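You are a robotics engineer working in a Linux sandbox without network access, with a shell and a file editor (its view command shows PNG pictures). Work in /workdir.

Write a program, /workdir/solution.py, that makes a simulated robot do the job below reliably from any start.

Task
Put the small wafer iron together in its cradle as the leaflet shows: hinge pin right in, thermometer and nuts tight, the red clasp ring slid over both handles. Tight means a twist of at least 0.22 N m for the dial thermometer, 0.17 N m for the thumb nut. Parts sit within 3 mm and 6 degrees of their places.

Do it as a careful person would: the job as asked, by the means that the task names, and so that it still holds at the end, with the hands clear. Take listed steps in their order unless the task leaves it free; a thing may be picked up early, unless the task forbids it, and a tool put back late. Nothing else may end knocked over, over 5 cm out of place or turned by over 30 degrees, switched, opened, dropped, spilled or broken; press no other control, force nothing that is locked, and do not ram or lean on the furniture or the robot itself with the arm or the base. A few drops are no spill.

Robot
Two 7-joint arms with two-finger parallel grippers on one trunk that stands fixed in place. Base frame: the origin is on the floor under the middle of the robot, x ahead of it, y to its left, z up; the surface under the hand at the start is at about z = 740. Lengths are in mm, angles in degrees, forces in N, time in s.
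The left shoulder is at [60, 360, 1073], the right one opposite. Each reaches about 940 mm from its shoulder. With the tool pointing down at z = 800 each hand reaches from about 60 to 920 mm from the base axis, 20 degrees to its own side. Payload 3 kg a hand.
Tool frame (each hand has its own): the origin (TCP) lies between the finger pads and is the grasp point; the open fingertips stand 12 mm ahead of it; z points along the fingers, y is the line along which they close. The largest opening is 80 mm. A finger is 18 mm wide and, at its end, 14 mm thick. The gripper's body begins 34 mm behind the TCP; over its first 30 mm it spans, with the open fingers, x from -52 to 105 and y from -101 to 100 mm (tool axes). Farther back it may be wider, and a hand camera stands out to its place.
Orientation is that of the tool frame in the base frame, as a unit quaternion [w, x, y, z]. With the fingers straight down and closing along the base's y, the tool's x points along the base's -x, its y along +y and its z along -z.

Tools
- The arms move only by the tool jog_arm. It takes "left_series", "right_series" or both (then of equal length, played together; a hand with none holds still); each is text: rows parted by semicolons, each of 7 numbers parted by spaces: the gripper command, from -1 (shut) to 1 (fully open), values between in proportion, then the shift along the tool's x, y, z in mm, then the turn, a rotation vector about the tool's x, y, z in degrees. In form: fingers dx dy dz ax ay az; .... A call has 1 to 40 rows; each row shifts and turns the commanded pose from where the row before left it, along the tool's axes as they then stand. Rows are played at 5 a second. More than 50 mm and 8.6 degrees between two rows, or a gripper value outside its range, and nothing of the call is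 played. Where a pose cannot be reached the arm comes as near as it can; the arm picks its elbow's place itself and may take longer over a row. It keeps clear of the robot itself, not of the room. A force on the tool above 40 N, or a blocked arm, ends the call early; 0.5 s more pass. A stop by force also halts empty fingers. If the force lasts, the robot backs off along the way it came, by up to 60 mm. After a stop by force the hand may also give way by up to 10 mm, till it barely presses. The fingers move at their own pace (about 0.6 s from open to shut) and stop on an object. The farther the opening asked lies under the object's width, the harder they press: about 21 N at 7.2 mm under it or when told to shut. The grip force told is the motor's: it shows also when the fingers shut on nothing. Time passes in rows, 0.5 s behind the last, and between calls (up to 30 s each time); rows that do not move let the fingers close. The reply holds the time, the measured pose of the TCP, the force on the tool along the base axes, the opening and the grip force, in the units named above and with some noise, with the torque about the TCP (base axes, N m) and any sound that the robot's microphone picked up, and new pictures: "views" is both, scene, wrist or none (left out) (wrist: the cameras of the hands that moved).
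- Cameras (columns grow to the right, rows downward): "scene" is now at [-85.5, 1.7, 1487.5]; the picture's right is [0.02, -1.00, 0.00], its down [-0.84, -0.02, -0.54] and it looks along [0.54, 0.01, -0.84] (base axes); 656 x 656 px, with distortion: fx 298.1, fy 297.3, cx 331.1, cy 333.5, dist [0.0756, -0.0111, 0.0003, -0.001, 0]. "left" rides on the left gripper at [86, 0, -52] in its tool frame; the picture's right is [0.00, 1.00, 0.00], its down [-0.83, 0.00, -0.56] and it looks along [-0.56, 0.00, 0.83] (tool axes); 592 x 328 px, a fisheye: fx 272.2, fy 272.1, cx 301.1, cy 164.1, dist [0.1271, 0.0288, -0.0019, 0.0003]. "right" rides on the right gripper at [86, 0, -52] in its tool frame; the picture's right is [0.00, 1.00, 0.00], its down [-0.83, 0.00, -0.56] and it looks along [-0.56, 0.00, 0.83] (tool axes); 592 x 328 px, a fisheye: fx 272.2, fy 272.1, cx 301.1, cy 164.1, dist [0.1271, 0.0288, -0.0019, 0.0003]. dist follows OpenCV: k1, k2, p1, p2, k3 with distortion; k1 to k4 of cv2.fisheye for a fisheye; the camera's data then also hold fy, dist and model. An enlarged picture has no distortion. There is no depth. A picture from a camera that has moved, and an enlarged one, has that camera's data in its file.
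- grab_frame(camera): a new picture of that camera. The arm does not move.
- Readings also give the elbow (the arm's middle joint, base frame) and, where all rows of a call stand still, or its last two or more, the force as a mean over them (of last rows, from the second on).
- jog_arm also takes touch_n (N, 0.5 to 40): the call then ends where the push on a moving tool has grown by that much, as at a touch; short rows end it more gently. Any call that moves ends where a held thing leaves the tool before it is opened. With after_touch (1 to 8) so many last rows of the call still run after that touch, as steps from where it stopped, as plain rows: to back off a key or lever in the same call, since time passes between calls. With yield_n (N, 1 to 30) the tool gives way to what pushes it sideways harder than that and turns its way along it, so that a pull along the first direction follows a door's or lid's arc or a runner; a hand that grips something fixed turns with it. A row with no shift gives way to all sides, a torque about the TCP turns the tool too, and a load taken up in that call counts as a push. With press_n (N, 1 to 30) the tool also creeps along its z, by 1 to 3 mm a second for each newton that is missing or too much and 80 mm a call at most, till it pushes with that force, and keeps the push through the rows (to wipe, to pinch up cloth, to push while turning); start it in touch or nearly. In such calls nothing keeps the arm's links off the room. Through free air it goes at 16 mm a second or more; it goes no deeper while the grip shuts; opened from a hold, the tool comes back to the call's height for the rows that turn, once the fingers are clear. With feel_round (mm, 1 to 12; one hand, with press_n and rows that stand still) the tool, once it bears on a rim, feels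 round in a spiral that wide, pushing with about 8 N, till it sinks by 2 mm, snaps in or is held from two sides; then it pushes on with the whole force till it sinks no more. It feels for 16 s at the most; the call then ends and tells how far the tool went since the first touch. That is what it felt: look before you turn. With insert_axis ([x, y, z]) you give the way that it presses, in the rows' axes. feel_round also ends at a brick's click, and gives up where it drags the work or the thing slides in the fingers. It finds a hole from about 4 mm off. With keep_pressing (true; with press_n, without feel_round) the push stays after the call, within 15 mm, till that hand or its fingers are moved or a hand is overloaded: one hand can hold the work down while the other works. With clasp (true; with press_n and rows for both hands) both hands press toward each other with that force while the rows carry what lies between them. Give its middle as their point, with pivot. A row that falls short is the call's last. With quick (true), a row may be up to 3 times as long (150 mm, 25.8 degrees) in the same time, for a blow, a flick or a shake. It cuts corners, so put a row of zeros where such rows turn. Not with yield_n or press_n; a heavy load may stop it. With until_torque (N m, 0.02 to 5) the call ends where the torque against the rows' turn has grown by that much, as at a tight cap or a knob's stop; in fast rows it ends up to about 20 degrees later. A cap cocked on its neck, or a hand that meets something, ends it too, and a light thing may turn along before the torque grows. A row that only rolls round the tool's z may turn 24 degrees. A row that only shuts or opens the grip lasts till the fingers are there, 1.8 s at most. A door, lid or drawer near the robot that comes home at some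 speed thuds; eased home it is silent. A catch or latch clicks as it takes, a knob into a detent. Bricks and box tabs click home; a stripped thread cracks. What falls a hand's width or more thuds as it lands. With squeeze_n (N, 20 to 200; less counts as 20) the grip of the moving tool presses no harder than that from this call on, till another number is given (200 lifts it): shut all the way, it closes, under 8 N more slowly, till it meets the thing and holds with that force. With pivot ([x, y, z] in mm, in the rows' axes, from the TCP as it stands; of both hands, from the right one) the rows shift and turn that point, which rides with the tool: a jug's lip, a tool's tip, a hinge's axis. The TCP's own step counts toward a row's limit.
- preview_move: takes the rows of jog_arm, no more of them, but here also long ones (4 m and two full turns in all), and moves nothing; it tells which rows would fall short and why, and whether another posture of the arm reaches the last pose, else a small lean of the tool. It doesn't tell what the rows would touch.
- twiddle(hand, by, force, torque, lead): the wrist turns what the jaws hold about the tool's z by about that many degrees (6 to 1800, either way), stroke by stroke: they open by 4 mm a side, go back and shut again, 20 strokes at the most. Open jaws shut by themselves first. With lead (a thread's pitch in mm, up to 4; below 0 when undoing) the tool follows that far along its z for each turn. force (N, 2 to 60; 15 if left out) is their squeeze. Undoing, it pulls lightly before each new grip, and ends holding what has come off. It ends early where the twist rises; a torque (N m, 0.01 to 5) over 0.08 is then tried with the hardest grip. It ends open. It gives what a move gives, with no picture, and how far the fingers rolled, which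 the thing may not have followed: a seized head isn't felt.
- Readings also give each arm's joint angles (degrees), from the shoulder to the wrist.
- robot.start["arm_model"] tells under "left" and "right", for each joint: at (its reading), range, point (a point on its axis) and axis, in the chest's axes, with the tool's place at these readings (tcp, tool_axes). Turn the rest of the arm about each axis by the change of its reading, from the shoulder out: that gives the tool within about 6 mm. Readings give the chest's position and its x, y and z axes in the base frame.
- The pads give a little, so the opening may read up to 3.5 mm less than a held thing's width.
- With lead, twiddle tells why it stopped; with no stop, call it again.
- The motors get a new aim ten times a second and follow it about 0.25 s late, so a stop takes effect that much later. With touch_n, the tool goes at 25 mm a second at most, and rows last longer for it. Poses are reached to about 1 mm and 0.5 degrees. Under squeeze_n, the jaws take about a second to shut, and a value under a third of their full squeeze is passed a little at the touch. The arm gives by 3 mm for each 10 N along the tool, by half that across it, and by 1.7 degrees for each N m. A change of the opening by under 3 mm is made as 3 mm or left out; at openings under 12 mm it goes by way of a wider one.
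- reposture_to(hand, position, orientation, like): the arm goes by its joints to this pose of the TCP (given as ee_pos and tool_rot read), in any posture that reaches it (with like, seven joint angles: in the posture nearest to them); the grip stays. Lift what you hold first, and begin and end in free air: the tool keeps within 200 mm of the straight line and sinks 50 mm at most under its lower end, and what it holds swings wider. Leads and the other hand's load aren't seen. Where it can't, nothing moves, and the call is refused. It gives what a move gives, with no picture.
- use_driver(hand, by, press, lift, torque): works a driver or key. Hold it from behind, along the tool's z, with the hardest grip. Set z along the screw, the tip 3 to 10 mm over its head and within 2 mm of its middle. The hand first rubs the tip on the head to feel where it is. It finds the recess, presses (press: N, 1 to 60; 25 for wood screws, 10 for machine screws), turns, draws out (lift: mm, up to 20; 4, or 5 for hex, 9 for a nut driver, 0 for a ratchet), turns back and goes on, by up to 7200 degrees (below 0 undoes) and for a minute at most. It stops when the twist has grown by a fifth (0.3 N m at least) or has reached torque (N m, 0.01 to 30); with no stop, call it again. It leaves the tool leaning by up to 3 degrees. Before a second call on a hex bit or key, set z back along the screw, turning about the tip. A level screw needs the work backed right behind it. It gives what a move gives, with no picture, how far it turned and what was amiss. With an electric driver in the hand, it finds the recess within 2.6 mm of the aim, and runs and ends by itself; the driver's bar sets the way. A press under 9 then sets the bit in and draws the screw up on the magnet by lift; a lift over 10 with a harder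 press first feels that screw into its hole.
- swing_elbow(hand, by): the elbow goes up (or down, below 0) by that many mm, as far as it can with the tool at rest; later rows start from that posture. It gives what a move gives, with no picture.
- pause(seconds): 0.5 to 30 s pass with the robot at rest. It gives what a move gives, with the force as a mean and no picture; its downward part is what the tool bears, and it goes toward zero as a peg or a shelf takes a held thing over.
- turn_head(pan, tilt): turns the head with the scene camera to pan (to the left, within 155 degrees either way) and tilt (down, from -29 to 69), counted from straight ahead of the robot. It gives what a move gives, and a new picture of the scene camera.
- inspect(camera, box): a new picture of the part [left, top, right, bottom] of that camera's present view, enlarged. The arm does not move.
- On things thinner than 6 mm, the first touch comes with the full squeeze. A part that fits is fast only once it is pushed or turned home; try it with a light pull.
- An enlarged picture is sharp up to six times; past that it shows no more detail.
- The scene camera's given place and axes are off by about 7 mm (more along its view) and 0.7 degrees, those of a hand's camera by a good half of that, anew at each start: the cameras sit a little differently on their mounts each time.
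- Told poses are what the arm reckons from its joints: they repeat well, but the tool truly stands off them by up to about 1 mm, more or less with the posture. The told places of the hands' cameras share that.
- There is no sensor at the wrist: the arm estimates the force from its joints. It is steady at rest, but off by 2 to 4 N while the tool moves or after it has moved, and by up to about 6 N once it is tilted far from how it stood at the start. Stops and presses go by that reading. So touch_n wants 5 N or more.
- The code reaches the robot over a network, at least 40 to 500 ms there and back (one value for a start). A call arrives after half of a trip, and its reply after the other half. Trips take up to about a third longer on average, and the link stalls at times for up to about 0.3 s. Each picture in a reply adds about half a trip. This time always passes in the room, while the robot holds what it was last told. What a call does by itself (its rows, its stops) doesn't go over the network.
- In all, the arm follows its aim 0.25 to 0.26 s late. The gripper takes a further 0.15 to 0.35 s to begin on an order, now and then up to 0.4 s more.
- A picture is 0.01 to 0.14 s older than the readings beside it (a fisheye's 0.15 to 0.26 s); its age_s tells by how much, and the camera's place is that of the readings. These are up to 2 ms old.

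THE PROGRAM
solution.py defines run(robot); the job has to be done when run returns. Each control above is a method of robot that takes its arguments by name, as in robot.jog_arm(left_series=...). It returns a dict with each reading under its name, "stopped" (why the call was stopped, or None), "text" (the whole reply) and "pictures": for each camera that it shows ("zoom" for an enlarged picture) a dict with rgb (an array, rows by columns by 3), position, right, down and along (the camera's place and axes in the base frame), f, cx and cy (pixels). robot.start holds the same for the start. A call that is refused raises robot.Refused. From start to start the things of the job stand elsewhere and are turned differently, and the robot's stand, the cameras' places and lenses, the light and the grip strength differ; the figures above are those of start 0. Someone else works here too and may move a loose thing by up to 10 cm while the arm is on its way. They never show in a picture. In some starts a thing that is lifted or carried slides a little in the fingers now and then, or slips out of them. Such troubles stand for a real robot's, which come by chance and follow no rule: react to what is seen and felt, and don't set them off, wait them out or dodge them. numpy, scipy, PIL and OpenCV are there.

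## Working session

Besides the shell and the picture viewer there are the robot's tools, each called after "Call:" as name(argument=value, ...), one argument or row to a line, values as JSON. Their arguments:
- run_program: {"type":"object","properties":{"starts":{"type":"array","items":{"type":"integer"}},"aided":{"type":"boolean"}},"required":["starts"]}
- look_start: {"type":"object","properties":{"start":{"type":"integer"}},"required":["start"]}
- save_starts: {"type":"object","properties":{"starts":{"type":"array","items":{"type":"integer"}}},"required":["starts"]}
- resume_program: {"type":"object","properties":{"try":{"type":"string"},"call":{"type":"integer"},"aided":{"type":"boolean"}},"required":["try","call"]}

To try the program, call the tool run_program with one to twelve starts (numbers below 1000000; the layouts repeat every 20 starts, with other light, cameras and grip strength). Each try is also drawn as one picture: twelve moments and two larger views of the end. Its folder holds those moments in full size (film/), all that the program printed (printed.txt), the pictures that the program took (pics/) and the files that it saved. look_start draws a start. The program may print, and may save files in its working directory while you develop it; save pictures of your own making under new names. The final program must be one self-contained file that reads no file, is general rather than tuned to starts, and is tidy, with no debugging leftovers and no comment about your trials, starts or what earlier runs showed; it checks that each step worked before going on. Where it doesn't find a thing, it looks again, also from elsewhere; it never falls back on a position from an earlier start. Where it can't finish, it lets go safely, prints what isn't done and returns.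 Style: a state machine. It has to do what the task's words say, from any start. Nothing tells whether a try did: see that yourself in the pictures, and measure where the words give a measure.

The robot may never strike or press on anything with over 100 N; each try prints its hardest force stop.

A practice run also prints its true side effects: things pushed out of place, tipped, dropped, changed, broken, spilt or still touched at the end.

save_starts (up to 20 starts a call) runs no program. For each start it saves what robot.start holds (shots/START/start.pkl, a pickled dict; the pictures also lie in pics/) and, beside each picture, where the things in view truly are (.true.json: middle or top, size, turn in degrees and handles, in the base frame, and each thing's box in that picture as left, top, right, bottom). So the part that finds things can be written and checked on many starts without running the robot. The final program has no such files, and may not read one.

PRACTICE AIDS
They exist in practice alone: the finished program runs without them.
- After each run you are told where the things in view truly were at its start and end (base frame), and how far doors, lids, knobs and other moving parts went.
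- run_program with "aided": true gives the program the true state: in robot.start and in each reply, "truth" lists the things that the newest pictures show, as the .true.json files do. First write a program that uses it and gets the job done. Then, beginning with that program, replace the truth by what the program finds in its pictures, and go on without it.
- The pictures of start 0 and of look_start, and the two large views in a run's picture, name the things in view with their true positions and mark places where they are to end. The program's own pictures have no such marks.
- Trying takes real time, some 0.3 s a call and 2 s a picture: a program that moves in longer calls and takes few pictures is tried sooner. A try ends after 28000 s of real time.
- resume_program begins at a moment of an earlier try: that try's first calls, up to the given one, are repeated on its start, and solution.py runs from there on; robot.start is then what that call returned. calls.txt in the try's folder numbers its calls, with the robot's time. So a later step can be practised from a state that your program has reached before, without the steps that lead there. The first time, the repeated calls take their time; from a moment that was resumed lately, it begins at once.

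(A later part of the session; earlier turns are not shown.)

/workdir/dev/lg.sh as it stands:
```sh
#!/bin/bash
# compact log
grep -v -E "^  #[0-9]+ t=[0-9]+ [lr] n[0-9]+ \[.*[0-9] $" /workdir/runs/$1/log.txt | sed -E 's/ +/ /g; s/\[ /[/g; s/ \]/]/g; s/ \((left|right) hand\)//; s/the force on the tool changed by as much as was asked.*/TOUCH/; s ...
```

```bash
cd /workdir; sed -n 262,356p src/80_job.py
```

```text
        return max([(seat, 0.0)] + [fit for fit in fits if self.way_to_go(fit[0])[0] > -2.2],
                   key=lambda fit: fit[1] - 0.005 * self.way_to_go(fit[0])[0])

    # ------------------------------------------------------------ states: getting to know the table

    def find_iron(self):
        self.arm = None
        for arm in self.arms:
            arm.opening = 80.0
            arm.move(arm.home)
        self.head = Head(self.robot)
        for aside in (0, 300, -300):
            view = self.head.look((620, aside, 780), 1300)
            nothing = view.covered([], 0)
            for score, guess in spot(LOWER, view, nothing, lambda _: TABLE + CRADLE_HEIGHT)[:3]:
                guess = placed(guess, (*guess[:2, 3], TABLE + CRADLE_HEIGHT))
                closer = self.head.look(LOWER.middle(guess), 560)
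                iron, match = max((refine(LOWER, [closer], shifted(guess, (x, 0, 0)), [20, 20, 10, 0, 0, 10], 25)
                                   for x in (0, 30, -30)), key=lambda fit: fit[1])
                if score > 0.4 and match > 0.6:
                    iron = placed(iron, closer.on_level(closer.project(iron[:3, 3]), guess[2, 3]))
                    behind = [pose((iron[0, 3] + 150, iron[1, 3] - 60, TABLE), (0, 0, a)) for a in range(-24, 25, 4)]
                    guess = likeness(LEAFLET, view, nothing, behind, 200)[1]
                    self.bench = Bench(iron, refine(LEAFLET, [view], guess, [30, 30, 0, 0, 0, 6], 25)[0])
                    return self.calibrate
        raise Trouble('the iron is not in sight')

    def calibrate(self):
        """Each hand views the lower half from several sides to learn how its camera sits; then the head does."""
        bench = self.bench
        seen = iron = bench.bases[LOWER]
        for arm in self.arms:
            self.use(arm)
            end = -75 if arm.sign * seen[1, 0] < 0 else 235
            sights = [(70, 300, 0, 460), (0, 220, 65, 260), (0, 220, -65, 260), (end, 160, 40, 130),
                      (end, 160, -40, 130)]
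            views = [self.look_from(apply(iron, (x, 0, 10)), distance, turn + wrap(130 * self.setbacks[None]) / 6, span)
                     for x, distance, turn, span in sights]
            arm.mount, arm.focus, iron, match = fit_camera([view for view in views if view], iron)
            if match < 0.55:
                raise Trouble(f'the {arm.side} camera does not agree with the iron')
        self.use(None)
        self.head.align(seen, iron)
        self.bench = Bench(frame(iron[:3, 3], iron[:3, 0], UP), shifted(bench.leaflet, (iron - seen)[:3, 3]))
        return self.survey

    def survey(self):
        """Finds the loose things anew: with the head, and with the hands where the head misses some."""
        bench = self.bench
        self.use(None)
        bench.things = []
        centre = bench.bases[LOWER][:3, 3]
        for aside in (-90, -420, 240):
            bench.take_stock(self.head.look(centre + (-70, aside, -20), 620))
        turn = (0, 60, -60)[self.setbacks[self.step] % 3]
        for ahead, aside in [(70, -170), (70, 130), *itertools.product((-200, 0, 130), (-420, -200, 0, 220))]:
            if not bench.missing():
                break
            point = centre + (ahead, aside, -20)
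            self.use(self.nearest_arm(point))
            self.look_round(point, turn, point[None])
        return self.choose

    # ------------------------------------------------------------ states: one part

    def choose(self):
        """Picks what to do next."""
        bench = self.bench
        self.step = bench.next_step()
        if self.step is None:
            return self.finish
        if self.step.shaken:
            return self.review
        if self.step.part is RING and not bench.square:
            return self.line_up
        if not bench.loose(self.step.part):
            raise Trouble(f'the {self.step.part.name} is not in sight')
        self.thing = max(bench.loose(self.step.part), key=lambda thing: thing.trust)
        self.step, self.thing = next((errand for errand in bench.hemmed_in(self.arms) if self.setbacks[errand[0]] < 3),
                                     (self.step, self.thing))
        plan = self.plan_to_seat(self.thing.pose)
        self.use(plan.arm if plan and plan.price < 8 else self.nearest_arm(self.thing.pose[:3, 3]))
        return self.measure

    def measure(self):
        """Finds the part among its neighbours, and then from two sides just how it lies."""
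        part, bench = self.step.part, self.bench
        was = part.middle(self.thing.pose)
        self.look_round(was, 0, apply(self.thing.pose, part.cloud[::12]))
        self.thing = max(bench.loose(part), key=lambda thing: thing.trust - norm(part.middle(thing.pose) - was) / 400)
        point, target = part.middle(self.thing.pose), apply(self.thing.pose, part.cloud[::12])
        distance, span = 150 + part.radius, 50 + 2.4 * part.radius
        first = self.look_from(point, distance, -35, span, target)
        views = [view for view in (first, self.look_from(point, distance, 35, span, target, first)) if view]
        T, match = examine(part, views, self.thing.pose, bench.solids())
```

```bash
cd /workdir; cat src/60_plans.py src/70_bench.py
```

```text
# ---------------------------------------------------------------- holds, steps and room for the hand

FINGERTIP = 12.6
APPROACH = pose((0, 0, -45))
Plan = collections.namedtuple('Plan', 'price arm hold take opening put')


def hand_boxes(width, opening):
    """Boxes (lowest and highest corner) that the gripper fills while it closes from opening to width."""
    half = [((-9.5, width / 2, -8), (9.5, opening / 2 + 14.5, FINGERTIP - 1)),
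            ((-11, width / 2, -40), (11, opening / 2 + 24, -8))]
    mirrored = [((x0, -y1, z0), (x1, -y0, z1)) for (x0, y0, z0), (x1, y1, z1) in half]
    return np.array(half + mirrored + [((-35, -104, -110), (35, 104, -32)), ((-55, -60, -110), (108, 60, -42)),
                                       ((-65, -65, -300), (65, 65, -100))], float)


def near(cloud, point, distance=370):
    return cloud[norm(cloud - point, axis=1) < distance]


def clearance(tool, boxes, cloud):
    """How far the boxes, riding on the tool, are from the table top and the points of the cloud, up to 25 mm."""
    gap = min(25, tool[2, 3] + (boxes * tool[2, :3]).min(1).sum(1).min() - TABLE)
    points = tool[:3, :3].T @ (cloud - tool[:3, 3]).T
    for axis, (low, high) in enumerate(zip(boxes.min((0, 1)) - gap, boxes.max((0, 1)) + gap)):
        points = points[:, (points[axis] > low) & (points[axis] < high)]
    outside = np.maximum(np.maximum(boxes[:, 0, :, None] - points, points - boxes[:, 1, :, None]), 0)
    return min(gap, np.sqrt((outside ** 2).sum(1).min(initial=np.inf)))


class Hold:
    """A way to take a part by two sides that lie width apart, with the tool's pose in the part's frame."""

    def __init__(self, price, width, tool):
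        self.price, self.width, self.tool = price, width, tool


def holds(width, pad, depths, leans, turns=((0, 180, 0),), shifts=((0, 0, 0),)):
    """Holds in which the pads meet the part at pad, and the fingertips go on past it by a depth."""
    ways = [Hold(abs(lean) / 15 + (depths[0] - depth) / 1.5 + norm(shift) / 10, width,
                 pose(np.add(pad, shift), turn) @ pose(turn=(0, lean, 0)) @ pose((0, 0, depth - FINGERTIP)))
            for depth, lean, turn, shift in itertools.product(depths, leans, turns, shifts)]
    return sorted(ways, key=lambda hold: hold.price)


SLANT = 180 / np.sqrt(2)
LEANS = (0, -15, 15, -30, 30, 45)
ALL_LEANS = LEANS + (-45, 60, -60, 75, 90)
HOLDS = {
    LOWER: holds(16, (252, 0, 7), [3], (-15, -30), [(180, 0, 0)]),
    PLATE: holds(22, (0, 0, 23), [9], [0], [(SLANT, SLANT, 0), (-SLANT, SLANT, 0)]),
    PIN: holds(15.5, (0, 0, 5.5), [5.5, 3.5, 1.5], (0, -15, 15, 30, 45), [(SLANT, 0, -SLANT)]),
    COVER: holds(32, (0, 0, 15.5), [5.5, 3], (0, -15, 15)) + holds(32, (0, 0, 17.5), [4.5], (-30, 30, 45)),
    DIAL: holds(43, (0, 0, 18), [7, 4], ALL_LEANS) + holds(30.4, (0, 0, 4), [1.5], (0, -30, 30), [(0, 0, 0)]),
    SPACER: holds(16.8, (0, 0, 5), [3.3, 1.5, 0, -1.5, -3], ALL_LEANS)
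    + holds(10, (0, 0, 5), [3, 0], [0], [(90, 0, 0)])
    + holds(16.8, (0, 0, 5), [3.3, 0], [0], shifts=[(5, 0, 0), (-5, 0, 0)]),
    GRIP: holds(30, (0, 0, 7), [5, 3, 1], LEANS, shifts=[(x, 0, 0) for x in (0, -18, 18, -36, 36)]),
    NUT: holds(22.5, (0, 0, 6), [3.5, 1.5, 0, -1.5], ALL_LEANS, [(0, 180, 0), (0, 0, 0)])
    + holds(12, (0, 0, 6), [4, 0], [0], [(90, 0, 0)]),
    RING: holds(23.6, (0, 0, 0), [5, 2.5, 0.5], ALL_LEANS, [(0, -90, 0)],
                [(x, 0, z) for x in (0, 4) for z in (0, -4, 4)])
    + holds(13.3, (0, 0, 0), [4, 0], ALL_LEANS, [(90, 0, 0)])
    + holds(26.6, (0, 0, 0), [4, 1], ALL_LEANS, [np.full(3, -120 / np.sqrt(3))]),
    TOP: holds(0, (0, 0, 0), [0], [0])
    + holds(0, (-6, 0, 5), [0], (30, 42), shifts=[(x, y, 0) for x in (0, 3, 5) for y in (0, 9, -9)]),
}


class Step:
    """One step of the leaflet. The part comes along entry, from run_up mm away, to its seat, which is given in
    the frame of its base. With a torque it is screwed on over the last mm, the thread, of 1 mm pitch."""

    def __init__(self, part, base, seat, run_up, entry=(0, 0, -1), push=7.0, thread=0.0, torque=None):
        self.part, self.base, self.seat = part, base, seat
        self.run_up, self.entry, self.push = run_up, np.array(entry, float), push
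        self.thread, self.torque = thread, torque
        self.slides = entry[2] == 0     # nothing but friction keeps it in its seat
        self.tight = not torque         # as far as the hand can feel, it needs no more pushing or screwing
        self.turns = 0.0                # how far it has been screwed
        self.done = False
        self.shaken = False             # it is done, but may have slid since


def leaflet_steps():
    return [Step(PLATE, LOWER, pose((0, 0, 10.7)), 28, push=10),
            Step(PIN, LOWER, frame(HINGE - (0, 41, 0), UP, (0, 1, 0)), 60, entry=(0, 1, 0), push=14),
            Step(COVER, PLATE, pose((0, 0, 12.5)), 42),
            Step(DIAL, PLATE, pose((0, 0, 34.9)), 20, thread=4.0, torque=0.22),
            *[Step(SPACER, PLATE, pose((x, 0, 12.3)), 47) for x in STUDS],
            Step(GRIP, PLATE, pose((np.mean(STUDS), 0, 22.3)), 37),
            *[Step(NUT, PLATE, pose((x, 0, 36.3)), 23, thread=6.6, torque=0.17) for x in STUDS],
            Step(RING, PLATE, frame((242.3, 0, 2.2), UP, (1, 0, 0)), 40, entry=(-1, 0, 0), push=15)]


class Site:
    """A pose at which a part is to be taken or let go of, among the points of a cloud that the hand keeps clear
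    of. The hand comes and goes along its own axis, and with the part also from the shift come_from."""

    def __init__(self, part, T, cloud, come_from=(0, 0, 0)):
        self.part, self.pose, self.come_from = part, T, come_from
        self.cloud = near(cloud, part.middle(T))
        self.stance = functools.cache(self.stance)

    def stance(self, arm, hold, spare):
        """The price and tool pose of the best way to have that hold with spare mm of opening, or None."""
        boxes = hand_boxes(hold.width, hold.width + spare)
        options = [(arm.unease(tool), tool) for tool in self.pose @ np.array(self.part.twins) @ hold.tool
                   if tool[2, 2] < -0.45 and all(map(arm.reaches, (tool, raised(tool, 50), tool @ APPROACH)))]
        best = None
        for price, tool in sorted(options, key=lambda option: option[0]):
            if best and best[0] <= price:
                break
            gap = clearance(tool, boxes, self.cloud)
            if gap > 1.8:
                price += max(0, 2.8 - gap) * 2 + max(0, 8 - clearance(raised(tool, 5), boxes, self.cloud)) / 2
                ways = [tool @ APPROACH, tool @ pose(APPROACH[:3, 3] / 2), shifted(tool, self.come_from)]
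                if (best is None or price < best[0]) and all(clearance(way, boxes, self.cloud) > 1.8 for way in ways):
                    best = price, tool
        return best

    def easiest(self, arms, spare=7):
        """The best plan to take the part here, with no goal. Its price is infinite if there is none."""
        best = Plan(np.inf, *[None] * 5)
        for hold, arm in itertools.product(HOLDS[self.part], arms):
            found = hold.price < best.price - 0.5 and self.stance(arm, hold, spare)
            if found and hold.price + found[0] < best.price:
                best = Plan(hold.price + found[0], arm, hold, found[1], hold.width + spare, None)
        return best


def plan_move(arm, start, goal):
    """The best plan to take the part at one site and let go of it at another; None if there is none."""
    best = None
    for hold in HOLDS[start.part]:
        if (best is None or hold.price < best.price) and start.stance(arm, hold, 7):
            put = goal.stance(arm, hold, 6)
            for spare, extra in ((14, 0), (7, 1.5)) if put else ():
                take = start.stance(arm, hold, spare)
                if take and (best is None or hold.price + extra + take[0] + put[0] < best.price):
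                    best = Plan(hold.price + extra + take[0] + put[0], arm, hold, take[1], hold.width + spare, put[1])
    return best


def plan_drag(arms, load, cloud):
    """A plan to draw the points of a load into the open with the shut fingertips on its top; None if there is none."""
    top, tree = load[load[:, 2] > load[:, 2].max() - 1.5].mean(0), KDTree(cloud[:, :2])
    shift = max((45 * heading(a) for a in range(0, 360, 15)),
                key=lambda shift: tree.query(np.linspace(top + shift / 4, top + shift, 10)[:, :2])[0].min())
    plan = Site(TOP, pose(top), cloud, shift).easiest(arms, 0)
    return plan.arm and plan._replace(put=shifted(plan.take, shift))


def way_out(load, cloud):
    """The level shift that brings the points of a load out from under whatever overhangs them."""
    tree = KDTree(cloud[cloud[:, 2] > load[:, 2].min() + 2])

    def gap(start, end):
        return min(tree.query(load + shift, distance_upper_bound=9)[0].min() for shift in np.linspace(start, end, 25))

    least = min(5, gap(0 * UP, 0 * UP) - 0.7)
    shifts = [distance * heading(a) for distance in (10, 20, 35, 50, 75) for a in range(0, 360, 30)]
    return next((shift for shift in [0 * UP] + shifts
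                 if gap(shift, shift + 75 * UP) > least and gap(0 * UP, shift) > least), 0 * UP)


def routes(arm, goal, boxes, cloud):
    """Different ways to goal, each as its corners: up, across with room to spare, and down."""
    levels = (0, 785, 800, 830, 860, 890, 930, 1000, 1060)
    stretches = [arm.stretch(arm.aim), arm.stretch(goal)]
    least, most = min(190, *stretches) - 3, max(702, *stretches) + 3
    given = set()
    for margin, pull, level, turn_early in itertools.product((12, 4), (0, -70, 70, -140, 140), levels, (False, True)):
        kind = pull, level > 900, turn_early
        if kind in given:
            continue
        first, last = (raised(T, max(0, level - T[2, 3])) for T in (arm.aim, goal))
        corners = [first]
        if pull:
            corners.append(shifted(first, (pull, 0, 0)))
        if turn_early:
            corners.append(placed(last, corners[-1][:3, 3]))
        if pull:
            corners.append(shifted(last, (pull, 0, 0)))
        corners.append(last)
        poses = [first] + [T for a, b in zip(corners, corners[1:]) for T in arm.way(a, b, 20, 5)]
        if (all(least < arm.stretch(T) < most for T in poses)
                and all(clearance(T, boxes, cloud) > margin for T in poses)):
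            given.add(kind)
            yield corners + [goal]


# ---------------------------------------------------------------- what is known of the table

Thing = collections.namedtuple('Thing', 'part pose trust')
FLAT = [6, 6, 0, 0, 0, 10]
COLUMNS = np.concatenate([circle(95, z, 40) + (60, y, 0) for y in (-360, 360) for z in range(740, 1100, 15)])


class Bench:
    """Where the iron, the leaflet and the loose things are, and which steps are done."""

    def __init__(self, iron, leaflet):
        self.steps = leaflet_steps()
        self.centred = {LOWER: iron, PLATE: iron @ self.steps[0].seat}
        self.bases = dict(self.centred)     # the two halves, which move about within their play
        self.leaflet = leaflet
        self.fixed = np.concatenate([COLUMNS, apply(iron, cradle().points)])
        self.things = []
        self.square = False     # the handles have been lined up, and not been shaken since

    def seat(self, step):
        return self.bases[step.base] @ step.seat

    def entry(self, step):
        return self.bases[step.base][:3, :3] @ step.entry

    def next_step(self):
        return next((step for step in self.steps if step.shaken or not step.done), None)

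    def assembled(self, before=None):
        """The parts of the iron with their poses: as it stands, or as it will before a step."""
        steps = self.steps[:self.steps.index(before)] if before else [step for step in self.steps if step.done]
        return [(LOWER, self.bases[LOWER])] + [(step.part, self.bases.get(step.part, self.seat(step)))
                                               for step in steps]

    def group(self, base):
        """The edges of a half of the iron and of what is fixed on it, in that half's frame."""
        return base.edges + sum((step.part.edges.at(step.seat) for step in self.steps
                                 if step.done and step.base is base is PLATE), base.solid)

    def solids(self, but=None):
        return sum(part.solid.at(T) for part, T in self.assembled() + [(LEAFLET, self.leaflet)] if part is not but)

    def wanted(self, part):
        return 1 if part is BOARD else sum(step.part is part and not step.done for step in self.steps)

    def loose(self, part):
        return [thing for thing in self.things if thing.part is part]

    def missing(self):
        return [step.part for step in self.steps if len(self.loose(step.part)) < self.wanted(step.part)]

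    def forget(self, thing):
        self.things = [other for other in self.things if other is not thing]

    def cloud(self, without=None, before=None):
        """Points on all that a hand has to keep clear of: now, or before a step."""
        gone = {step.part for step in self.steps[:self.steps.index(before)]} - {before.part} if before else ()
        others = [thing[:2] for thing in self.things if thing is not without and thing.part not in gone]
        return np.concatenate([self.fixed] + [apply(T, part.cloud) for part, T in
                                              self.assembled(before) + [(LEAFLET, self.leaflet)] + others])

    def site(self, thing):
        return Site(thing.part, thing.pose, self.cloud(thing))

    def hemmed_in(self, arms):
        """The later steps, each with its part, whose part will be much harder to take when its turn comes."""
        for step in self.steps[self.steps.index(self.next_step()) + 1:]:
            grown = np.concatenate([apply(shifted(T, (margin, 0, 0)), part.cloud) for margin in (-10, 10)
                                    for part, T in self.assembled(step) + [(LEAFLET, self.leaflet)]])
            for thing in self.loose(step.part):
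                later = Site(thing.part, thing.pose, grown).easiest(arms).price
                if later > 3 and later > self.site(thing).easiest(arms).price + 2.5:
                    yield step, thing

    def level_at(self, point):
        on_board = any((abs(apply(inv(board.pose), point)[:2]) < BOARD.high[:2]).all() for board in self.loose(BOARD))
        return TABLE + BOARD_HEIGHT * on_board

    def free_spots(self, thing):
        """Places on the table in front of the iron with room for the thing, the nearest to it first."""
        tree = KDTree(self.cloud(without=thing)[:, :2])
        spots = [np.r_[self.bases[LOWER][:2, 3] + shift, TABLE]
                 for shift in itertools.product((-120, -160, -200), range(-500, 340, 30))]
        return sorted((spot for spot in spots if tree.query(spot[:2])[0] > thing.part.radius + 32),
                      key=lambda spot: abs(spot[1]) + norm(spot - thing.pose[:3, 3]) / 2)

    def take_stock(self, view, hand=()):
        """Notes the loose things that the view shows, large ones first. hand are hulls that block it."""
        margin = 2.5 * view.scale_at(view.on_level(view.centre, TABLE)) + 1
        standing = [hull for part, T in self.assembled() + [(LEAFLET, self.leaflet)] for hull in part.hulls(T)]
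        unknown = view.covered(standing + list(hand), margin)
        if hand:
            self.things = [thing._replace(trust=max(0.21, thing.trust * (1 - 0.7 * view.shows(*thing[:2], unknown))))
                           for thing in self.things]
        for part in (BOARD, PLATE, COVER, GRIP, PIN, DIAL, RING, NUT, SPACER):
            level_at = self.level_at if part is not BOARD else lambda _: TABLE
            for score, T in spot(part, view, unknown, level_at) if self.wanted(part) else ():
                if score > 0.4 and -720 < (T - self.bases[LOWER])[1, 3] < 480:
                    T, match = refine(part, [view], T, FLAT, 3 + part.radius / 15)
                    self.note(Thing(part, T, score * match * view.shows(part, T)))
            if part is not BOARD:
                unknown |= view.covered([hull for thing in self.loose(part) if thing.trust > 0.25
                                         for hull in part.hulls(thing.pose)], margin)

    def note(self, thing):
        """Keeps the most trusted sightings, as many of a kind as are still wanted."""
        part, kept = thing.part, []
        for other in sorted(self.loose(part) + [thing], key=lambda other: -other.trust):
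            if other.trust > 0.2 and all(norm(part.middle(other.pose) - part.middle(better.pose)) > 1.5 * part.radius
                                         for better in kept):
                kept.append(other)
        self.things = [other for other in self.things if other.part is not part] + kept[:self.wanted(part)]
```

```bash
cd /workdir; cat src/50_arm.py src/30_models.py
```

```text
# ---------------------------------------------------------------- arms and cameras

class Trouble(Exception):
    """The step in hand did not work out; the state machine decides what follows."""


class Blocked(Trouble):
    """An arm did not get to the pose that it was sent to."""

    def __init__(self, arm, goal, why):
        super().__init__(f'the {arm.side} arm did not get through: {why}')
        arm.mishaps.append(goal)
        arm.was_blocked = True


MOUNT = frame((86.4, 0, -52.1), (0, 1, 0), (-0.5622, 0, 0.827))
FLANGE = (0, 0, -207)


def camera_pose(picture):
    return frame(picture['position'], picture['right'], picture['along'])


def enlarge(robot, name, lens, camera, point, span):
    """An enlarged picture about span mm wide around point."""
    x, y, depth = apply(inv(camera), point)
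    ends = np.array([[x - span / 2, y], [x + span / 2, y]]) / max(depth, 20)
    radius = norm(ends, axis=1, keepdims=True) + 1e-9
    bent = np.arctan(radius) if lens.get('model') == 'fisheye' else radius
    k1, k2 = lens.get('dist', (0, 0))[:2]
    ends *= bent * (1 + k1 * bent ** 2 + k2 * bent ** 4) / radius
    (left, v0), (right, v1) = ends * lens['f'] + [lens['cx'], lens['cy']]
    rows, columns = lens['rgb'].shape[:2]
    left = int(np.clip(left, 0, columns - 40))
    right = int(np.clip(right, left + 40, columns))
    middle = int(np.clip((v0 + v1) / 2, 8, rows - 8))
    return robot.inspect(camera=name, box=[left, middle - 8, right, middle + 8])['pictures']['zoom']


class Head:
    """The scene camera, turned to the table."""

    def __init__(self, robot):
        self.robot = robot
        self.lens = robot.turn_head(pan=0, tilt=48)['pictures']['scene']
        self.correction, self.wood = np.eye(4), None

    def look(self, point, span):
        picture = enlarge(self.robot, 'scene', self.lens, camera_pose(self.lens), point, span)
        if self.wood is None:
            self.wood = wood_tone(picture['rgb'])
        return View(picture, self.correction @ camera_pose(picture), self.wood)

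    def align(self, seen, iron):
        """Learns how the camera sits from the lower half, which seemed to be at seen and is at iron."""
        self.wood = None
        view = self.look(apply(seen, (80, 0, 0)), 560)
        guess = shifted(view.camera, (iron - seen)[:3, 3])
        twist, _ = adjust(LOWER, [view], lambda x, _: inv(nudged(guess, x)) @ iron, [9, 9, 9, 0.7, 0.7, 0.7], 14)
        self.correction = nudged(guess, twist) @ inv(view.camera)


class Arm:
    """One arm with its gripper and camera. It keeps track of the commanded pose, from which rows count."""

    def __init__(self, robot, side):
        self.robot, self.side = robot, side
        self.sign = 1 if side == 'left' else -1
        self.shoulder = np.array([60.0, 360.0 * self.sign, 1073.0])
        self.lens = robot.start['pictures'][side]
        self.mount, self.focus, self.wood = MOUNT, 1.0, None
        self.home = hand_pose((300, 700 * self.sign, 1050))
        self.mishaps = []   # tool poses at which something has gone wrong
        self.was_blocked = False
        self.gripped = 0.0  # the width of what the fingers have shut on
        self.read(robot.start)
        self.aim, self.opening, self.easy = self.tcp, self.width, self.joints

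    def read(self, reply):
        w, x, y, z = reply[self.side + '_tool_rot']
        self.tcp = pose(reply[self.side + '_ee_pos'], Rotation.from_quat([x, y, z, w]).as_rotvec(degrees=True))
        self.width, self.joints = reply[self.side + '_width'], list(reply[self.side + '_joint angles'])
        return reply

    def twist_at(self, T):
        """The yaw of T counted from the middle of the wrist's range, and that middle."""
        middle = bearing(T[:3, 3] - self.shoulder) - 45 * self.sign
        return wrap(yaw_of(T) - middle), middle

    def stretch(self, T):
        """How far the wrist has to be from the shoulder for the tool to stand at T."""
        flange = apply(T, FLANGE) - self.shoulder
        along = flange @ T[:3, 2]
        return np.hypot(norm(flange - along * T[:3, 2]) - 88, along)

    def room(self, T):
        """How far the wrist is from the other arm's shoulder with the tool at T."""
        return norm(apply(T, FLANGE) - self.shoulder * (1, -1, 1))

    def reaches(self, T):
        return 195 < self.stretch(T) < 700 and abs(self.twist_at(T)[0]) < 148 and self.room(T) > 250

    def mishaps_near(self, T):
        return sum(max(0, 1 - norm(rotation_of(inv(other) @ T)) / 40) for other in self.mishaps
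                   if norm((other - T)[:3, 3]) < 25)

    def unease(self, T):
        """What speaks against standing at T: a wrist near its end, a stretched arm, the other arm, mishaps."""
        return (abs(self.twist_at(T)[0]) / 100 + max(0, self.stretch(T) - 660) / 20
                + max(0, 330 - self.room(T)) / 25 + 2.5 * self.mishaps_near(T))

    def is_cramped(self):
        """The first and third joint can run toward their ends, against each other, when the upper arm is upright."""
        return self.was_blocked or max(abs(self.joints[0]), abs(self.joints[2])) > 115

    def unwind(self):
        """Takes an easy posture again, with the tool at home."""
        x, y, z, w = Rotation.from_matrix(self.home[:3, :3]).as_quat().tolist()
        self.robot.reposture_to(hand=self.side, position=self.home[:3, 3].tolist(), orientation=[w, x, y, z],
                                like=self.easy)
        self.was_blocked = False
        self.rest()

    def way(self, start, goal, step, turn):
        """Poses from start to goal that keep the wrist within its range."""
        yaws = [sum(self.twist_at(T)) for T in (start, goal)]
        swings = [swing_of(T) for T in (start, goal)]
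        shift = goal[:3, 3] - start[:3, 3]
        degrees = np.hypot(yaws[1] - yaws[0], norm(swings[1] - swings[0])) * 1.1
        count = int(np.ceil(max(norm(shift) / step, degrees / turn, 1)))
        return [hand_pose(start[:3, 3] + s * shift, yaws[0] + s * (yaws[1] - yaws[0]))
                @ pose(turn=swings[0] + s * (swings[1] - swings[0]))
                for s in np.arange(1, count + 1) / count]

    def way_through(self, goals, step, turn):
        return [T for start, goal in zip([self.aim, *goals], goals) for T in self.way(start, goal, step, turn)]

    def series(self, poses):
        """The rows that lead through the poses, as the argument of a call."""
        steps = [inv(a) @ b for a, b in zip([self.aim] + poses, poses)]
        rows = [' '.join(f'{v:.4f}' for v in (self.opening / 40 - 1, *S[:3, 3], *rotation_of(S))) for S in steps]
        return {self.side + '_series': '; '.join(rows)}

    def can_follow(self, *goals):
        reply = self.robot.preview_move(**self.series(self.way_through(goals, 120, 24)[:40]))
        return 'every row is in reach' in reply['text']

    def play(self, poses, **options):
        """Runs through the poses. Gives why that was stopped, or None."""
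        for first in range(0, len(poses), 40):
            part = poses[first:first + 40]
            reply = self.read(self.robot.jog_arm(**self.series(part), **options))
            stopped = reply['stopped'] or ('out of reach' if 'out of reach' in reply['text'] else None)
            self.aim = self.tcp if stopped or 'press_n' in options else part[-1]
            if stopped:
                return stopped
        return None

    def move(self, *goals, step=40.0, turn=8.0):
        """Moves through free air by way of the goals and settles at the last."""
        poses = self.way_through(goals, step, turn)
        stopped = self.play(poses + poses[-1:])
        if not stopped and 2.5 < norm((self.tcp - self.aim)[:3, 3]) < 20:
            self.rest()
            stopped = self.play(self.way(self.aim, goals[-1], step, turn) + poses[-1:])
        self.aim = placed(self.aim, self.tcp[:3, 3])
        if self.width < 0.75 * self.gripped - 1 or stopped and 'left the tool' in stopped:
            self.gripped = 0.0
            raise Trouble('the part has slipped out of its hold')
        if stopped or norm((self.tcp - goals[-1])[:3, 3]) > 8:
            raise Blocked(self, goals[-1], stopped or 'it fell short')

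    def feel(self, goal, force, step=1.5):
        """Creeps toward goal until a touch. Gives how many mm were left to go."""
        along = unit(goal[:3, 3] - self.aim[:3, 3])
        stopped = self.play(self.way(self.aim, goal, step, 2.0), touch_n=force)
        left = (goal[:3, 3] - self.tcp[:3, 3]) @ along
        if stopped and 'line' in stopped:
            self.aim = shifted(goal, -left * along)
        elif not stopped and left > 1.2:
            self.play([shifted(goal, -left * along)])
        return left

    def settle(self, goal, along):
        """Works off what friction leaves of the way to goal, across a direction."""
        for _ in range(5):
            miss = self.tcp[:3, 3] - goal[:3, 3]
            if norm(np.cross(miss, along)) < 0.35:
                break
            self.aim = shifted(goal, 0.7 * (miss - (miss @ along) * along))
            self.play([shifted(goal, -2 * along), goal, goal])
        self.aim = goal

    def rest(self):
        """Waits a moment and goes on from where the tool then is."""
        self.read(self.robot.pause(seconds=0.5))
        self.aim = self.tcp

    def set_opening(self, width):
        self.opening = float(np.clip(width, 0, 80))
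        self.play([self.aim])
        self.gripped = 0.0 if width else self.width

    def screw(self, turns, torque):
        """Screws down what is between the fingers. Gives the turns rolled and why that ended early, or None."""
        reply = self.read(self.robot.twiddle(hand=self.side, by=min(round(360 * turns), 1800), lead=1.0, torque=torque))
        self.aim, self.opening, self.gripped = self.tcp, self.width, 0.0
        return abs(reply['fingers rolled']) / 360, reply['stopped']

    def look(self, point, span):
        picture = enlarge(self.robot, self.side, self.lens, self.tcp @ self.mount, point, span)
        tool = placed(camera_pose(picture) @ inv(MOUNT), self.tcp[:3, 3])
        if self.wood is None:
            self.wood = wood_tone(picture['rgb'])
        return View(picture, tool @ self.mount, self.wood, tool, self.focus)


def viewpoint(point, distance, yaw=0.0, slant=30.0, lean=0.0):
    """The tool pose from which the hand camera sees point at a distance, slant degrees off the tool's axis."""
    sight = MOUNT[:3, 3] + distance * np.array([-np.sin(np.radians(slant)), 0, np.cos(np.radians(slant))])
    return hand_pose(point, yaw, lean) @ pose(-sight)


# ---------------------------------------------------------------- the things of the job

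def spins(step):
    return [pose(turn=(0, 0, a)) for a in range(0, 360, step)]


def either_way_up(twins, height):
    return twins + [pose((0, 0, height), (180, 0, 0)) @ twin for twin in twins]


class Part:
    """A kind of thing: its convex pieces with their colours, the edges that show on it, the turns with which
    it can rest on the table, and its twins, the poses that map it onto itself. Upright walls mirror the wood,
    so the shape that shows as painted may be less than the pieces, and more pieces may show when it has toppled."""

    def __init__(self, name, pieces, edges=None, painted=None, toppled=None, hull=(), rests=((0, 0, 0),),
                 twins=(np.eye(4),)):
        self.name, self.pieces, self.toppled, self.twins = name, pieces, toppled, twins
        self.round = len(twins) > 4
        self.rests = [pose(turn=turn) for turn in rests]
        whole = sum(shape for shape, _ in pieces)
        self.edges, self.painted = edges or whole, painted or whole
        self.solid = (whole + edges if edges else whole).unseen()
        self.colours = ' '.join(sorted({colour for _, colour in pieces}))
        self.cloud = np.concatenate([self.edges.points, *hull])
        self.low, self.high = self.cloud.min(0), self.cloud.max(0)
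        self.centre = (self.low + self.high) / 2
        self.radius = norm(self.cloud - self.centre, axis=1).max()
        self.small = self.radius < 30

    def middle(self, T):
        return apply(T, self.centre)

    def foot(self, T):
        return apply(T, self.cloud)[:, 2].min()

    def lying(self, orientation, spot):
        """The pose with that orientation in which the part lies on spot."""
        T = shifted(orientation, spot - self.middle(orientation))
        return raised(T, spot[2] - self.foot(T))

    def showing(self, T):
        return self.toppled if self.toppled and T[2, 2] < 0.8 else self.pieces

    def hulls(self, T):
        return [apply(T, shape.points) for shape, _ in self.showing(T)]


# The iron's frame has its origin under the middle of the lower half, x along the handles, z up.
# The plate's frame lies the same way under the plate. All other parts have z along their hole or shaft.
CRADLE_HEIGHT = 24.7
BOARD_HEIGHT = 8.0
HINGE = np.array([-94.0, 0.0, 19.9])
STUDS = (145.0, 205.0)


def tongue(half, z0, z1):
    return prism([(234, -half), (259, -half), (265.6, -5.2), (265.6, 5.2), (259, half), (234, half)], z0, z1, 2.5)


def cradle():
    shape = box(-82, 80, -82, 82, -CRADLE_HEIGHT, 0) + box(80, 203, -30.5, 30.5, -CRADLE_HEIGHT, 0)
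    for a in (45, 135, 225, 315):
        shape += box(72, 83, -15, 15, 0, 9).at(pose(turn=(0, 0, a)))
    return shape + box(163, 193, 14.5, 26, 0, 8) + box(163, 193, -26, -14.5, 0, 8)


def lower_half():
    def black(floor):
        lug = lathe([(7.9, 14), (8.9, 15), (8.9, 21.1), (7.9, 22.1)], 2)
        sleeve = loft([[(x, y, z) for x, y in rounded(119.5 + i, 234.5 - i, 14 - i, 3.2 - i)]
                       for i, z in [(2.5, 0), (0.7, 0.7), (0, max(floor, 2.5)), (0, 10.2), (0.7, 12), (2.5, 12.7)]
                       if z >= floor], 4)
        return [lathe([(71.6, max(floor, 2.5)), (71.6, 12.6)], 4.5, creases=[1]), sleeve,
                box(-104.3, -66, -22, 22, floor / 2, 7, 2.5), tongue(7.4, max(floor, 3.1), 11.2),
                lug.at(pose(HINGE, (90, 0, 0))), lug.at(pose(HINGE, (-90, 0, 0)))]

    bar = box(66, 120, -11, 11, 6, 9.5)
    return Part('lower half', [(bar, 'pale')] + [(shape, 'black') for shape in black(0)],
                sum(black(0)) + bar + rim(66.8, 12.6, count=48) + cradle().unseen(), sum(black(8)) + bar,
                hull=[cradle().points])


def upper_plate():
    knuckle = lathe([(7, -13), (8, -12), (8, 12), (7, 13)], 2).at(pose((-94, 0, 8.5), (90, 0, 0)))
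    black = [lathe([(71.2, 1), (71.2, 11), (69.7, 12.5)], 4.5), box(-87, -66, -12.2, 12.2, 5.5, 12.4, 2.5), knuckle]
    stud = lathe([(2.9, 12.3), (2.9, 35), (2.9, 49.5), (1.8, 50.9)], 2, creases=[1, 3])
    pale = [box(70, 234.4, -11, 11, 11.8, 12.3), tongue(7.9, 11.8, 12.3),
            lathe([(11.1, 12.5), (11.1, 31.6), (9.1, 33.7)], 2, creases=[0, 1]),
            lathe([(2.9, 33.7), (2.9, 44), (1.8, 45.5)], 2, creases=[2]), *[stud.at(pose((x, 0, 0))) for x in STUDS]]
    return Part('upper plate', [(shape, 'black') for shape in black] + [(shape, 'pale') for shape in pale],
                hull=[circle(66, 0, 48)])


def hinge_pin():
    shaft, point = lathe([(2.45, 17.9), (2.45, 65.8)], 4), lathe([(2.45, 65.8), (1, 69.9)], 0.4)
    head = lathe([(6.9, 0), (7.85, 1), (7.85, 16.9), (6.9, 17.9)], 2, creases=[0])
    return Part('hinge pin', [(shaft + point, 'pale'), (head, 'brass')], rests=[(0, 90, 0), (0, 96, 0)],
                twins=spins(15))


def heat_cover():
    sheet, hub = lathe([(68.2, 2.5), (68.2, 4)], 5), lathe([(16.2, 8.4), (16.2, 20.8)], 2.5)
    mouth = lathe([(16.2, 8.4), (16.2, 22.4)], 2.5, creases=[1]).bare() + rim(11.45, 22.4, count=32)
    return Part('heat cover', [(sheet, 'pale'), (hub, 'pale')], sheet + hub.unseen() + mouth,
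                hull=[circle(16, 0, 24)], rests=[(0, 0, 0), (0, 25, 0)], twins=spins(15))


def thermometer():
    head = lathe([(19.5, 11), (21.4, 13), (21.5, 22.3), (20.2, 24)], 2.5, creases=[0, 3])
    boss, face = lathe([(15.2, 0.5), (15.2, 11)], 2.5, creases=[0]), lathe([(21, 21.3), (20.3, 24)], 2.5)
    return Part('thermometer', [(face, 'pale')], head + boss + rim(18.35, 24, count=40) + rim(3.2, 0, -1),
                toppled=[(head, 'pale'), (boss, 'pale')], hull=[circle(15, 0, 32)],
                rests=[(0, a, 0) for a in (0, 64, 90, 180)], twins=spins(15))


def spacer():
    body = lathe([(7.8, 0), (8.4, 0.6), (8.4, 9.4), (7.8, 10)], 1.5, creases=[0, 3])
    return Part('spacer', [(body, 'pale')], body.bare() + rim(3.55, 9) + rim(3.55, 1, -1),
                rests=[(0, 0, 0), (0, 90, 0)], twins=either_way_up(spins(15), 10))


def handle_grip():
    outline = rounded(-53.5, 53.5, 14.8, 8.2)
    holes = sum(rim(3.6, 12.5).at(pose((x, 0, 0))) for x in (-30, 30))
    edges = prism(outline, 0.6, 13.4, 3, creases=[1]).bare() + holes + prism(outline, 0.6, 9, 50).unseen()
    return Part('handle grip', [(prism(outline, 9, 13.4, 3), 'black')], edges, hull=[circle(14, 0, 8)],
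                twins=spins(180))


def thumb_nut():
    """Its thread takes only from below, where the hole is countersunk."""
    body = lathe([(10.4, 0), (11.3, 1.4), (11.3, 10.6), (10.4, 12)], 1.8, creases=[0, 3])
    return Part('thumb nut', [(body, 'brass')], body.bare() + rim(3.2, 12) + rim(4.1, 0, -1) + rim(3.3, 0.9, -1),
                rests=[(0, 0, 0), (0, 90, 0)], twins=spins(15))


def clasp_ring():
    walls = [box(-13.3, 13.3, -11.7, -8.9, -6.65, 6.65), box(-13.3, -10.85, -8.9, 8.9, -6.65, 6.65)]
    mouth = marks([(x, y, 6.65) for x, y in rounded(-10.85, 10.85, 8.9, 0.1)], 1.5)
    outside = box(-13.3, 13.3, -11.7, 11.7, -6.65, 6.65, 1.5, creases=[0, 1]).bare()
    return Part('clasp ring', [(wall.at(T), 'red') for wall in walls for T in spins(180)],
                outside + mouth + mouth.at(pose(turn=(180, 0, 0))),
                rests=[(0, 0, 0), (0, 90, 0), (90, 0, 0)], twins=either_way_up(spins(180), 0))


def parts_board():
    top = [(x, y, BOARD_HEIGHT) for x in range(-102, 105, 6) for y in range(-72, 75, 6)]
    return Part('parts board', [(box(-105, 105, -75, 75, 0, BOARD_HEIGHT, 4), 'brown')], hull=[top],
                twins=spins(180))


def leaflet():
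    """Its frame lies under the middle of the lower edge, with x to the back."""
    slope = pose(turn=(0, 27, 0))
    face = apply(slope, [(0, y, z) for y in range(-210, 211, 12) for z in range(0, 297, 12)])
    stand = [(x, y, z) for x in range(0, 200, 12) for y in (-210, 210) for z in range(0, min(2 * x, 265) + 1, 12)]
    return Part('leaflet', [(box(0, 2, -210, 210, 0, 297, 8).at(slope), 'pale')], hull=[face, stand])


LOWER, PLATE, PIN, COVER, DIAL = lower_half(), upper_plate(), hinge_pin(), heat_cover(), thermometer()
SPACER, GRIP, NUT, RING = spacer(), handle_grip(), thumb_nut(), clasp_ring()
BOARD, LEAFLET = parts_board(), leaflet()
TOP = Part('top of a part', [(rim(1, 0), 'pale')], twins=spins(15))
```

```bash
cd /workdir; ls -la /tmp/m.png; dev/lg.sh 042_start208 200 | head -80; cat dev/h6.py; cat dev/resume.sh
```

```text
-rw-r--r-- 1 agent agent 1542907 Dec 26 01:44 /tmp/m.png
== choose spacer (call 375)
 plan spacer 1.8s left 11.3 open 30.8 take [492. 38. 759.] yaw -165 sw [-0. 30.] put [535. -38. 807.] yaw -91 sw [0. 30.]
== measure spacer (call 375)
 stock 89 0.5s handle grip(421,485 0.34) clasp ring(383,-332 0.89) thumb nut(473,-327 0.60) thumb nut(368,-172 0.32) parts board(362,-109 0.21) spacer(499,40 0.66) spacer(466,-136 0.64)
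 plan spacer 1.5s left 10.4 open 30.8 take [492. 38. 759.] yaw -165 sw [-0. 30.] put [421. 57. 759.] yaw -120 sw [-0. 30.]
 plan spacer 0.9s left 2.6 open 30.8 take [425. 64. 754.] yaw -150 sw [0. 0.] put [536. -30. 802.] yaw -76 sw [0. -0.]
 plan spacer 0.0s left 10.4 open 30.8 take [492. 38. 759.] yaw -165 sw [-0. 30.] put [421. 57. 759.] yaw -120 sw [-0. 30.]
 plan spacer 0.9s left 2.6 open 30.8 take [425. 64. 754.] yaw -150 sw [-0. 0.] put [536. -30. 802.] yaw -76 sw [0. -0.]
 plan spacer 0.0s left 10.4 open 30.8 take [492. 38. 759.] yaw -165 sw [-0. 30.] put [421. 57. 759.] yaw -120 sw [0. 30.]
 plan spacer 0.9s left 2.6 open 30.8 take [425. 64. 754.] yaw -150 sw [0. 0.] put [536. -30. 802.] yaw -76 sw [0. -0.]
 plan spacer 0.0s left 10.4 open 30.8 take [492. 38. 759.] yaw -165 sw [-0. 30.] put [421. 57. 759.] yaw -120 sw [-0. 30.]
 plan spacer 0.9s left 2.6 open 30.8 take [425. 64. 754.] yaw -150 sw [0. -0.] put [536. -30. 802.] yaw -76 sw [0. -0.]
 plan spacer 0.0s left 10.1 open 30.8 take [492. 38. 759.] yaw -165 sw [-0. 30.] put [385. 86. 759.] yaw -90 sw [0. 30.]
 plan spacer 0.4s left 2.1 open 30.8 take [385. 94. 754.] yaw -105 sw [-0. 0.] put [536. -30. 802.] yaw -76 sw [0. -0.]
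 best spacer [90, 91] [499.4 39.9 744.6] z [-0.02 0. 1.] 0.78 of [0.78 0.77 0.77] 
== grasp spacer (call 384)
 fit spacer [92] [0.11 -0.21 0.04 0. -0. -0.] 0.88
 fit spacer [92] [0.11 -0.21 0.04 0. -0. -0.] 0.88
 #389 t=897 l n13 {'touch_n': 8} [488.6 35.9 763.3] err [-3.35 -1.76 4.75] [-0.2 -0.2 -0.1] F [-2.1 -2.4 3.] J [12 35 26 127 -94 36 -47] w 31.1 0.1 stopped in row 13: TOUCH
!! trouble something is in the way of the spacer
== recover spacer (call 389)
== search spacer (call 393)
 stock 93 0.5s handle grip(421,485 0.34) clasp ring(383,-332 0.89) thumb nut(473,-327 0.60) thumb nut(368,-172 0.32) parts board(362,-109 0.21) spacer(500,40 0.66) spacer(467,-137 0.64)
== choose spacer (call 396)
 plan spacer 2.1s left 14.0 open 30.8 take [492. 38. 759.] yaw -165 sw [-0. 30.] put [535. -38. 807.] yaw -91 sw [0. 30.]
== measure spacer (call 396)
 stock 94 0.5s handle grip(421,485 0.34) clasp ring(383,-332 0.89) thumb nut(473,-327 0.60) thumb nut(368,-172 0.32) parts board(362,-109 0.21) spacer(500,40 0.66) spacer(467,-136 0.65)
 plan spacer 1.6s right 10.8 open 30.8 take [492. 38. 759.] yaw -165 sw [-0. 30.] put [418. 68. 759.] yaw 150 sw [-0. 30.]
 plan spacer 0.9s left 2.6 open 30.8 take [425. 64. 754.] yaw -150 sw [0. 0.] put [536. -30. 802.] yaw -76 sw [0. -0.]
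 plan spacer 0.0s right 10.8 open 30.8 take [492. 38. 759.] yaw -165 sw [-0. 30.] put [418. 68. 759.] yaw 150 sw [0. 30.]
 plan spacer 0.9s left 2.6 open 30.8 take [425. 64. 754.] yaw -150 sw [-0. 0.] put [536. -30. 802.] yaw -76 sw [0. -0.]
 plan spacer 0.0s right 10.8 open 30.8 take [492. 38. 759.] yaw -165 sw [-0. 30.] put [418. 68. 759.] yaw 150 sw [0. 30.]
 plan spacer 0.9s left 2.6 open 30.8 take [425. 64. 754.] yaw -150 sw [0. 0.] put [536. -30. 802.] yaw -76 sw [0. -0.]
 plan spacer 0.0s right 10.8 open 30.8 take [492. 38. 759.] yaw -165 sw [-0. 30.] put [418. 68. 759.] yaw 150 sw [0. 30.]
 plan spacer 0.9s left 2.6 open 30.8 take [425. 64. 754.] yaw -150 sw [0. -0.] put [536. -30. 802.] yaw -76 sw [0. -0.]
 plan spacer 0.0s right 10.5 open 30.8 take [492. 38. 759.] yaw -165 sw [-0. 30.] put [381. 101. 759.] yaw 120 sw [0. 30.]
 plan spacer 0.4s left 2.1 open 30.8 take [385. 94. 754.] yaw -105 sw [-0. 0.] put [536. -30. 802.] yaw -76 sw [0. -0.]
 best spacer [95, 96] [499.3 39.9 744.7] z [-0.02 0. 1.] 0.79 of [0.79 0.79 0.79] 
== measure spacer (call 409)
 stock 97 0.4s handle grip(421,485 0.34) clasp ring(383,-332 0.89) thumb nut(473,-327 0.60) thumb nut(368,-172 0.32) parts board(362,-109 0.21) spacer(500,41 0.70) spacer(468,-135 0.57)
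 plan spacer 1.5s right 11.3 open 30.8 take [492. 39. 759.] yaw -165 sw [-0. 30.] put [418. 68. 759.] yaw 150 sw [-0. 30.]
 plan spacer 0.8s right 2.5 open 30.8 take [425. 64. 754.] yaw 30 sw [-0. 0.] put [536. -30. 802.] yaw 74 sw [0. 0.]
 plan spacer 0.0s right 11.3 open 30.8 take [492. 39. 759.] yaw -165 sw [-0. 30.] put [418. 68. 759.] yaw 150 sw [0. 30.]
 plan spacer 0.9s right 2.5 open 30.8 take [425. 64. 754.] yaw 30 sw [0. 0.] put [536. -30. 802.] yaw 74 sw [0. 0.]
 plan spacer 0.0s right 11.3 open 30.8 take [492. 39. 759.] yaw -165 sw [-0. 30.] put [418. 68. 759.] yaw 150 sw [0. 30.]
 plan spacer 1.0s right 2.5 open 30.8 take [425. 64. 754.] yaw 30 sw [0. 0.] put [536. -30. 802.] yaw 74 sw [0. 0.]
 plan spacer 0.0s right 11.3 open 30.8 take [492. 39. 759.] yaw -165 sw [-0. 30.] put [418. 68. 759.] yaw 150 sw [0. 30.]
 plan spacer 0.9s right 2.5 open 30.8 take [425. 64. 754.] yaw 30 sw [-0. 0.] put [536. -30. 802.] yaw 74 sw [0. 0.]
 plan spacer 0.0s right 10.9 open 30.8 take [492. 39. 759.] yaw -165 sw [-0. 30.] put [381. 101. 759.] yaw 120 sw [0. 30.]
 plan spacer 0.4s right 2.1 open 30.8 take [385. 94. 754.] yaw 75 sw [0. 0.] put [536. -30. 802.] yaw 74 sw [0. 0.]
 plan spacer 0.0s right 10.9 open 30.8 take [492. 39. 759.] yaw -165 sw [-0. 30.] put [381. 101. 759.] yaw 120 sw [-0. 30.]
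 plan spacer 0.4s right 2.1 open 30.8 take [385. 94. 754.] yaw 75 sw [-0. 0.] put [536. -30. 802.] yaw 74 sw [0. 0.]
 best spacer [98, 99] [499.9 41.2 745.2] z [-0.01 0. 1.] 0.86 of [0.85 0.85 0.85] 
== drag spacer (call 422)
 #426 t=991 r n19 {'touch_n': 8} [494.1 40.2 767.4] err [1.69 -0.99 0.48] [0.2 0.1 0.3] F [-1.9 -0.2 3.4] J [-80 -58 128 129 -13 -11 -95] w 0.0 29.5 
 #427 t=993 r n6 {'touch_n': 6} [493.9 40.2 765.3] err [1.49 -0.99 6.38] [0.2 0.1 0.3] F [-0.2 1.1 4.2] J [-80 -59 129 129 -13 -11 -95] w 0.0 28.6 stopped in row 4: TOUCH
 #429 t=998 r n15 {'touch_n': 15} [449.1 39.6 763.6] err [0.3 -0.6 -1.7] [0.2 0.1 0.3] F [3.4 -0.1 2.1] J [-73 -58 127 134 -11 -11 -92] w 0.0 29.2 
== search spacer (call 431)
 stock 100 0.5s handle grip(421,485 0.34) clasp ring(383,-332 0.89) thumb nut(473,-327 0.60) thumb nut(368,-172 0.32) parts board(362,-109 0.21) spacer(499,41 0.67) spacer(468,-135 0.35)
== choose spacer (call 434)
 plan spacer 1.7s right 12.1 open 30.8 take [492. 39. 759.] yaw -165 sw [-0. 30.] put [543. -28. 807.] yaw 14 sw [0. 30.]
== measure spacer (call 438)
 stock 101 0.4s handle grip(421,485 0.34) clasp ring(383,-332 0.89) thumb nut(473,-327 0.60) thumb nut(368,-172 0.32) parts board(362,-109 0.21) spacer(499,40 0.66) spacer(467,-136 0.65)
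 plan spacer 1.7s right 10.7 open 30.8 take [491. 38. 759.] yaw -165 sw [-0. 30.] put [418. 68. 759.] yaw 150 sw [-0. 30.]
 plan spacer 1.0s left 2.6 open 30.8 take [425. 64. 754.] yaw -150 sw [0. 0.] put [536. -30. 802.] yaw -76 sw [0. -0.]
 plan spacer 0.0s right 10.7 open 30.8 take [491. 38. 759.] yaw -165 sw [-0. 30.] put [418. 68. 759.] yaw 150 sw [0. 30.]
 plan spacer 1.0s left 2.6 open 30.8 take [425. 64. 754.] yaw -150 sw [-0. 0.] put [536. -30. 802.] yaw -76 sw [0. -0.]
 plan spacer 0.0s right 10.7 open 30.8 take [491. 38. 759.] yaw -165 sw [-0. 30.] put [418. 68. 759.] yaw 150 sw [0. 30.]
 plan spacer 1.0s left 2.6 open 30.8 take [425. 64. 754.] yaw -150 sw [0. 0.] put [536. -30. 802.] yaw -76 sw [0. -0.]
 plan spacer 0.0s right 10.7 open 30.8 take [491. 38. 759.] yaw -165 sw [-0. 30.] put [418. 68. 759.] yaw 150 sw [0. 30.]
 plan spacer 1.0s left 2.6 open 30.8 take [425. 64. 754.] yaw -150 sw [0. -0.] put [536. -30. 802.] yaw -76 sw [0. -0.]
 plan spacer 0.0s right 10.3 open 30.8 take [491. 38. 759.] yaw -165 sw [-0. 30.] put [381. 101. 759.] yaw 120 sw [0. 30.]
 plan spacer 0.4s left 2.1 open 30.8 take [385. 94. 754.] yaw -105 sw [-0. 0.] put [536. -30. 802.] yaw -76 sw [0. -0.]
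 best spacer [102, 103] [498.9 40. 744.1] z [-0.01 -0. 1.] 0.78 of [0.78 0.77 0.77] 
== measure spacer (call 451)
 stock 104 0.5s handle grip(421,485 0.34) clasp ring(383,-332 0.89) thumb nut(473,-327 0.60) thumb nut(368,-172 0.32) parts board(362,-109 0.21) spacer(499,41 0.72) spacer(468,-135 0.57)
 plan spacer 1.7s right 10.9 open 30.8 take [491. 39. 760.] yaw -165 sw [-0. 30.] put [418. 68. 759.] yaw 150 sw [-0. 30.]
 plan spacer 0.9s right 2.5 open 30.8 take [425. 64. 754.] yaw 30 sw [-0. 0.] put [536. -30. 802.] yaw 74 sw [0. 0.]
 plan spacer 0.0s right 10.9 open 30.8 take [491. 39. 760.] yaw -165 sw [-0. 30.] put [418. 68. 759.] yaw 150 sw [0. 30.]
 plan spacer 0.9s right 2.5 open 30.8 take [425. 64. 754.] yaw 30 sw [0. 0.] put [536. -30. 802.] yaw 74 sw [0. 0.]
MAXTROUBLE=8
_drive6=drive
def drive(job,state,until=None):
    first=job.step
    return _drive6(job,state,lambda job,state: first.done and state.__name__=='choose')
def HOOK(job,state):
    b=job.bench
    if not hasattr(b,'fixed'): b.fixed=np.concatenate([COLUMNS,apply(b.centred[LOWER],cradle().points)])
    return state
#!/bin/bash
# usage: resume.sh TRY CALL [extra dev files]
cd /workdir; t=$1; c=$2; shift; shift
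python3 -c "
import zlib,base64
open('dev/_resume.py','w').write('RESUME=%r\n'%base64.b64encode(zlib.compress(open('runs/$t/snap/$c.pkl','rb').read())).decode())"
dev/build.sh log.py _resume.py "$@"
```

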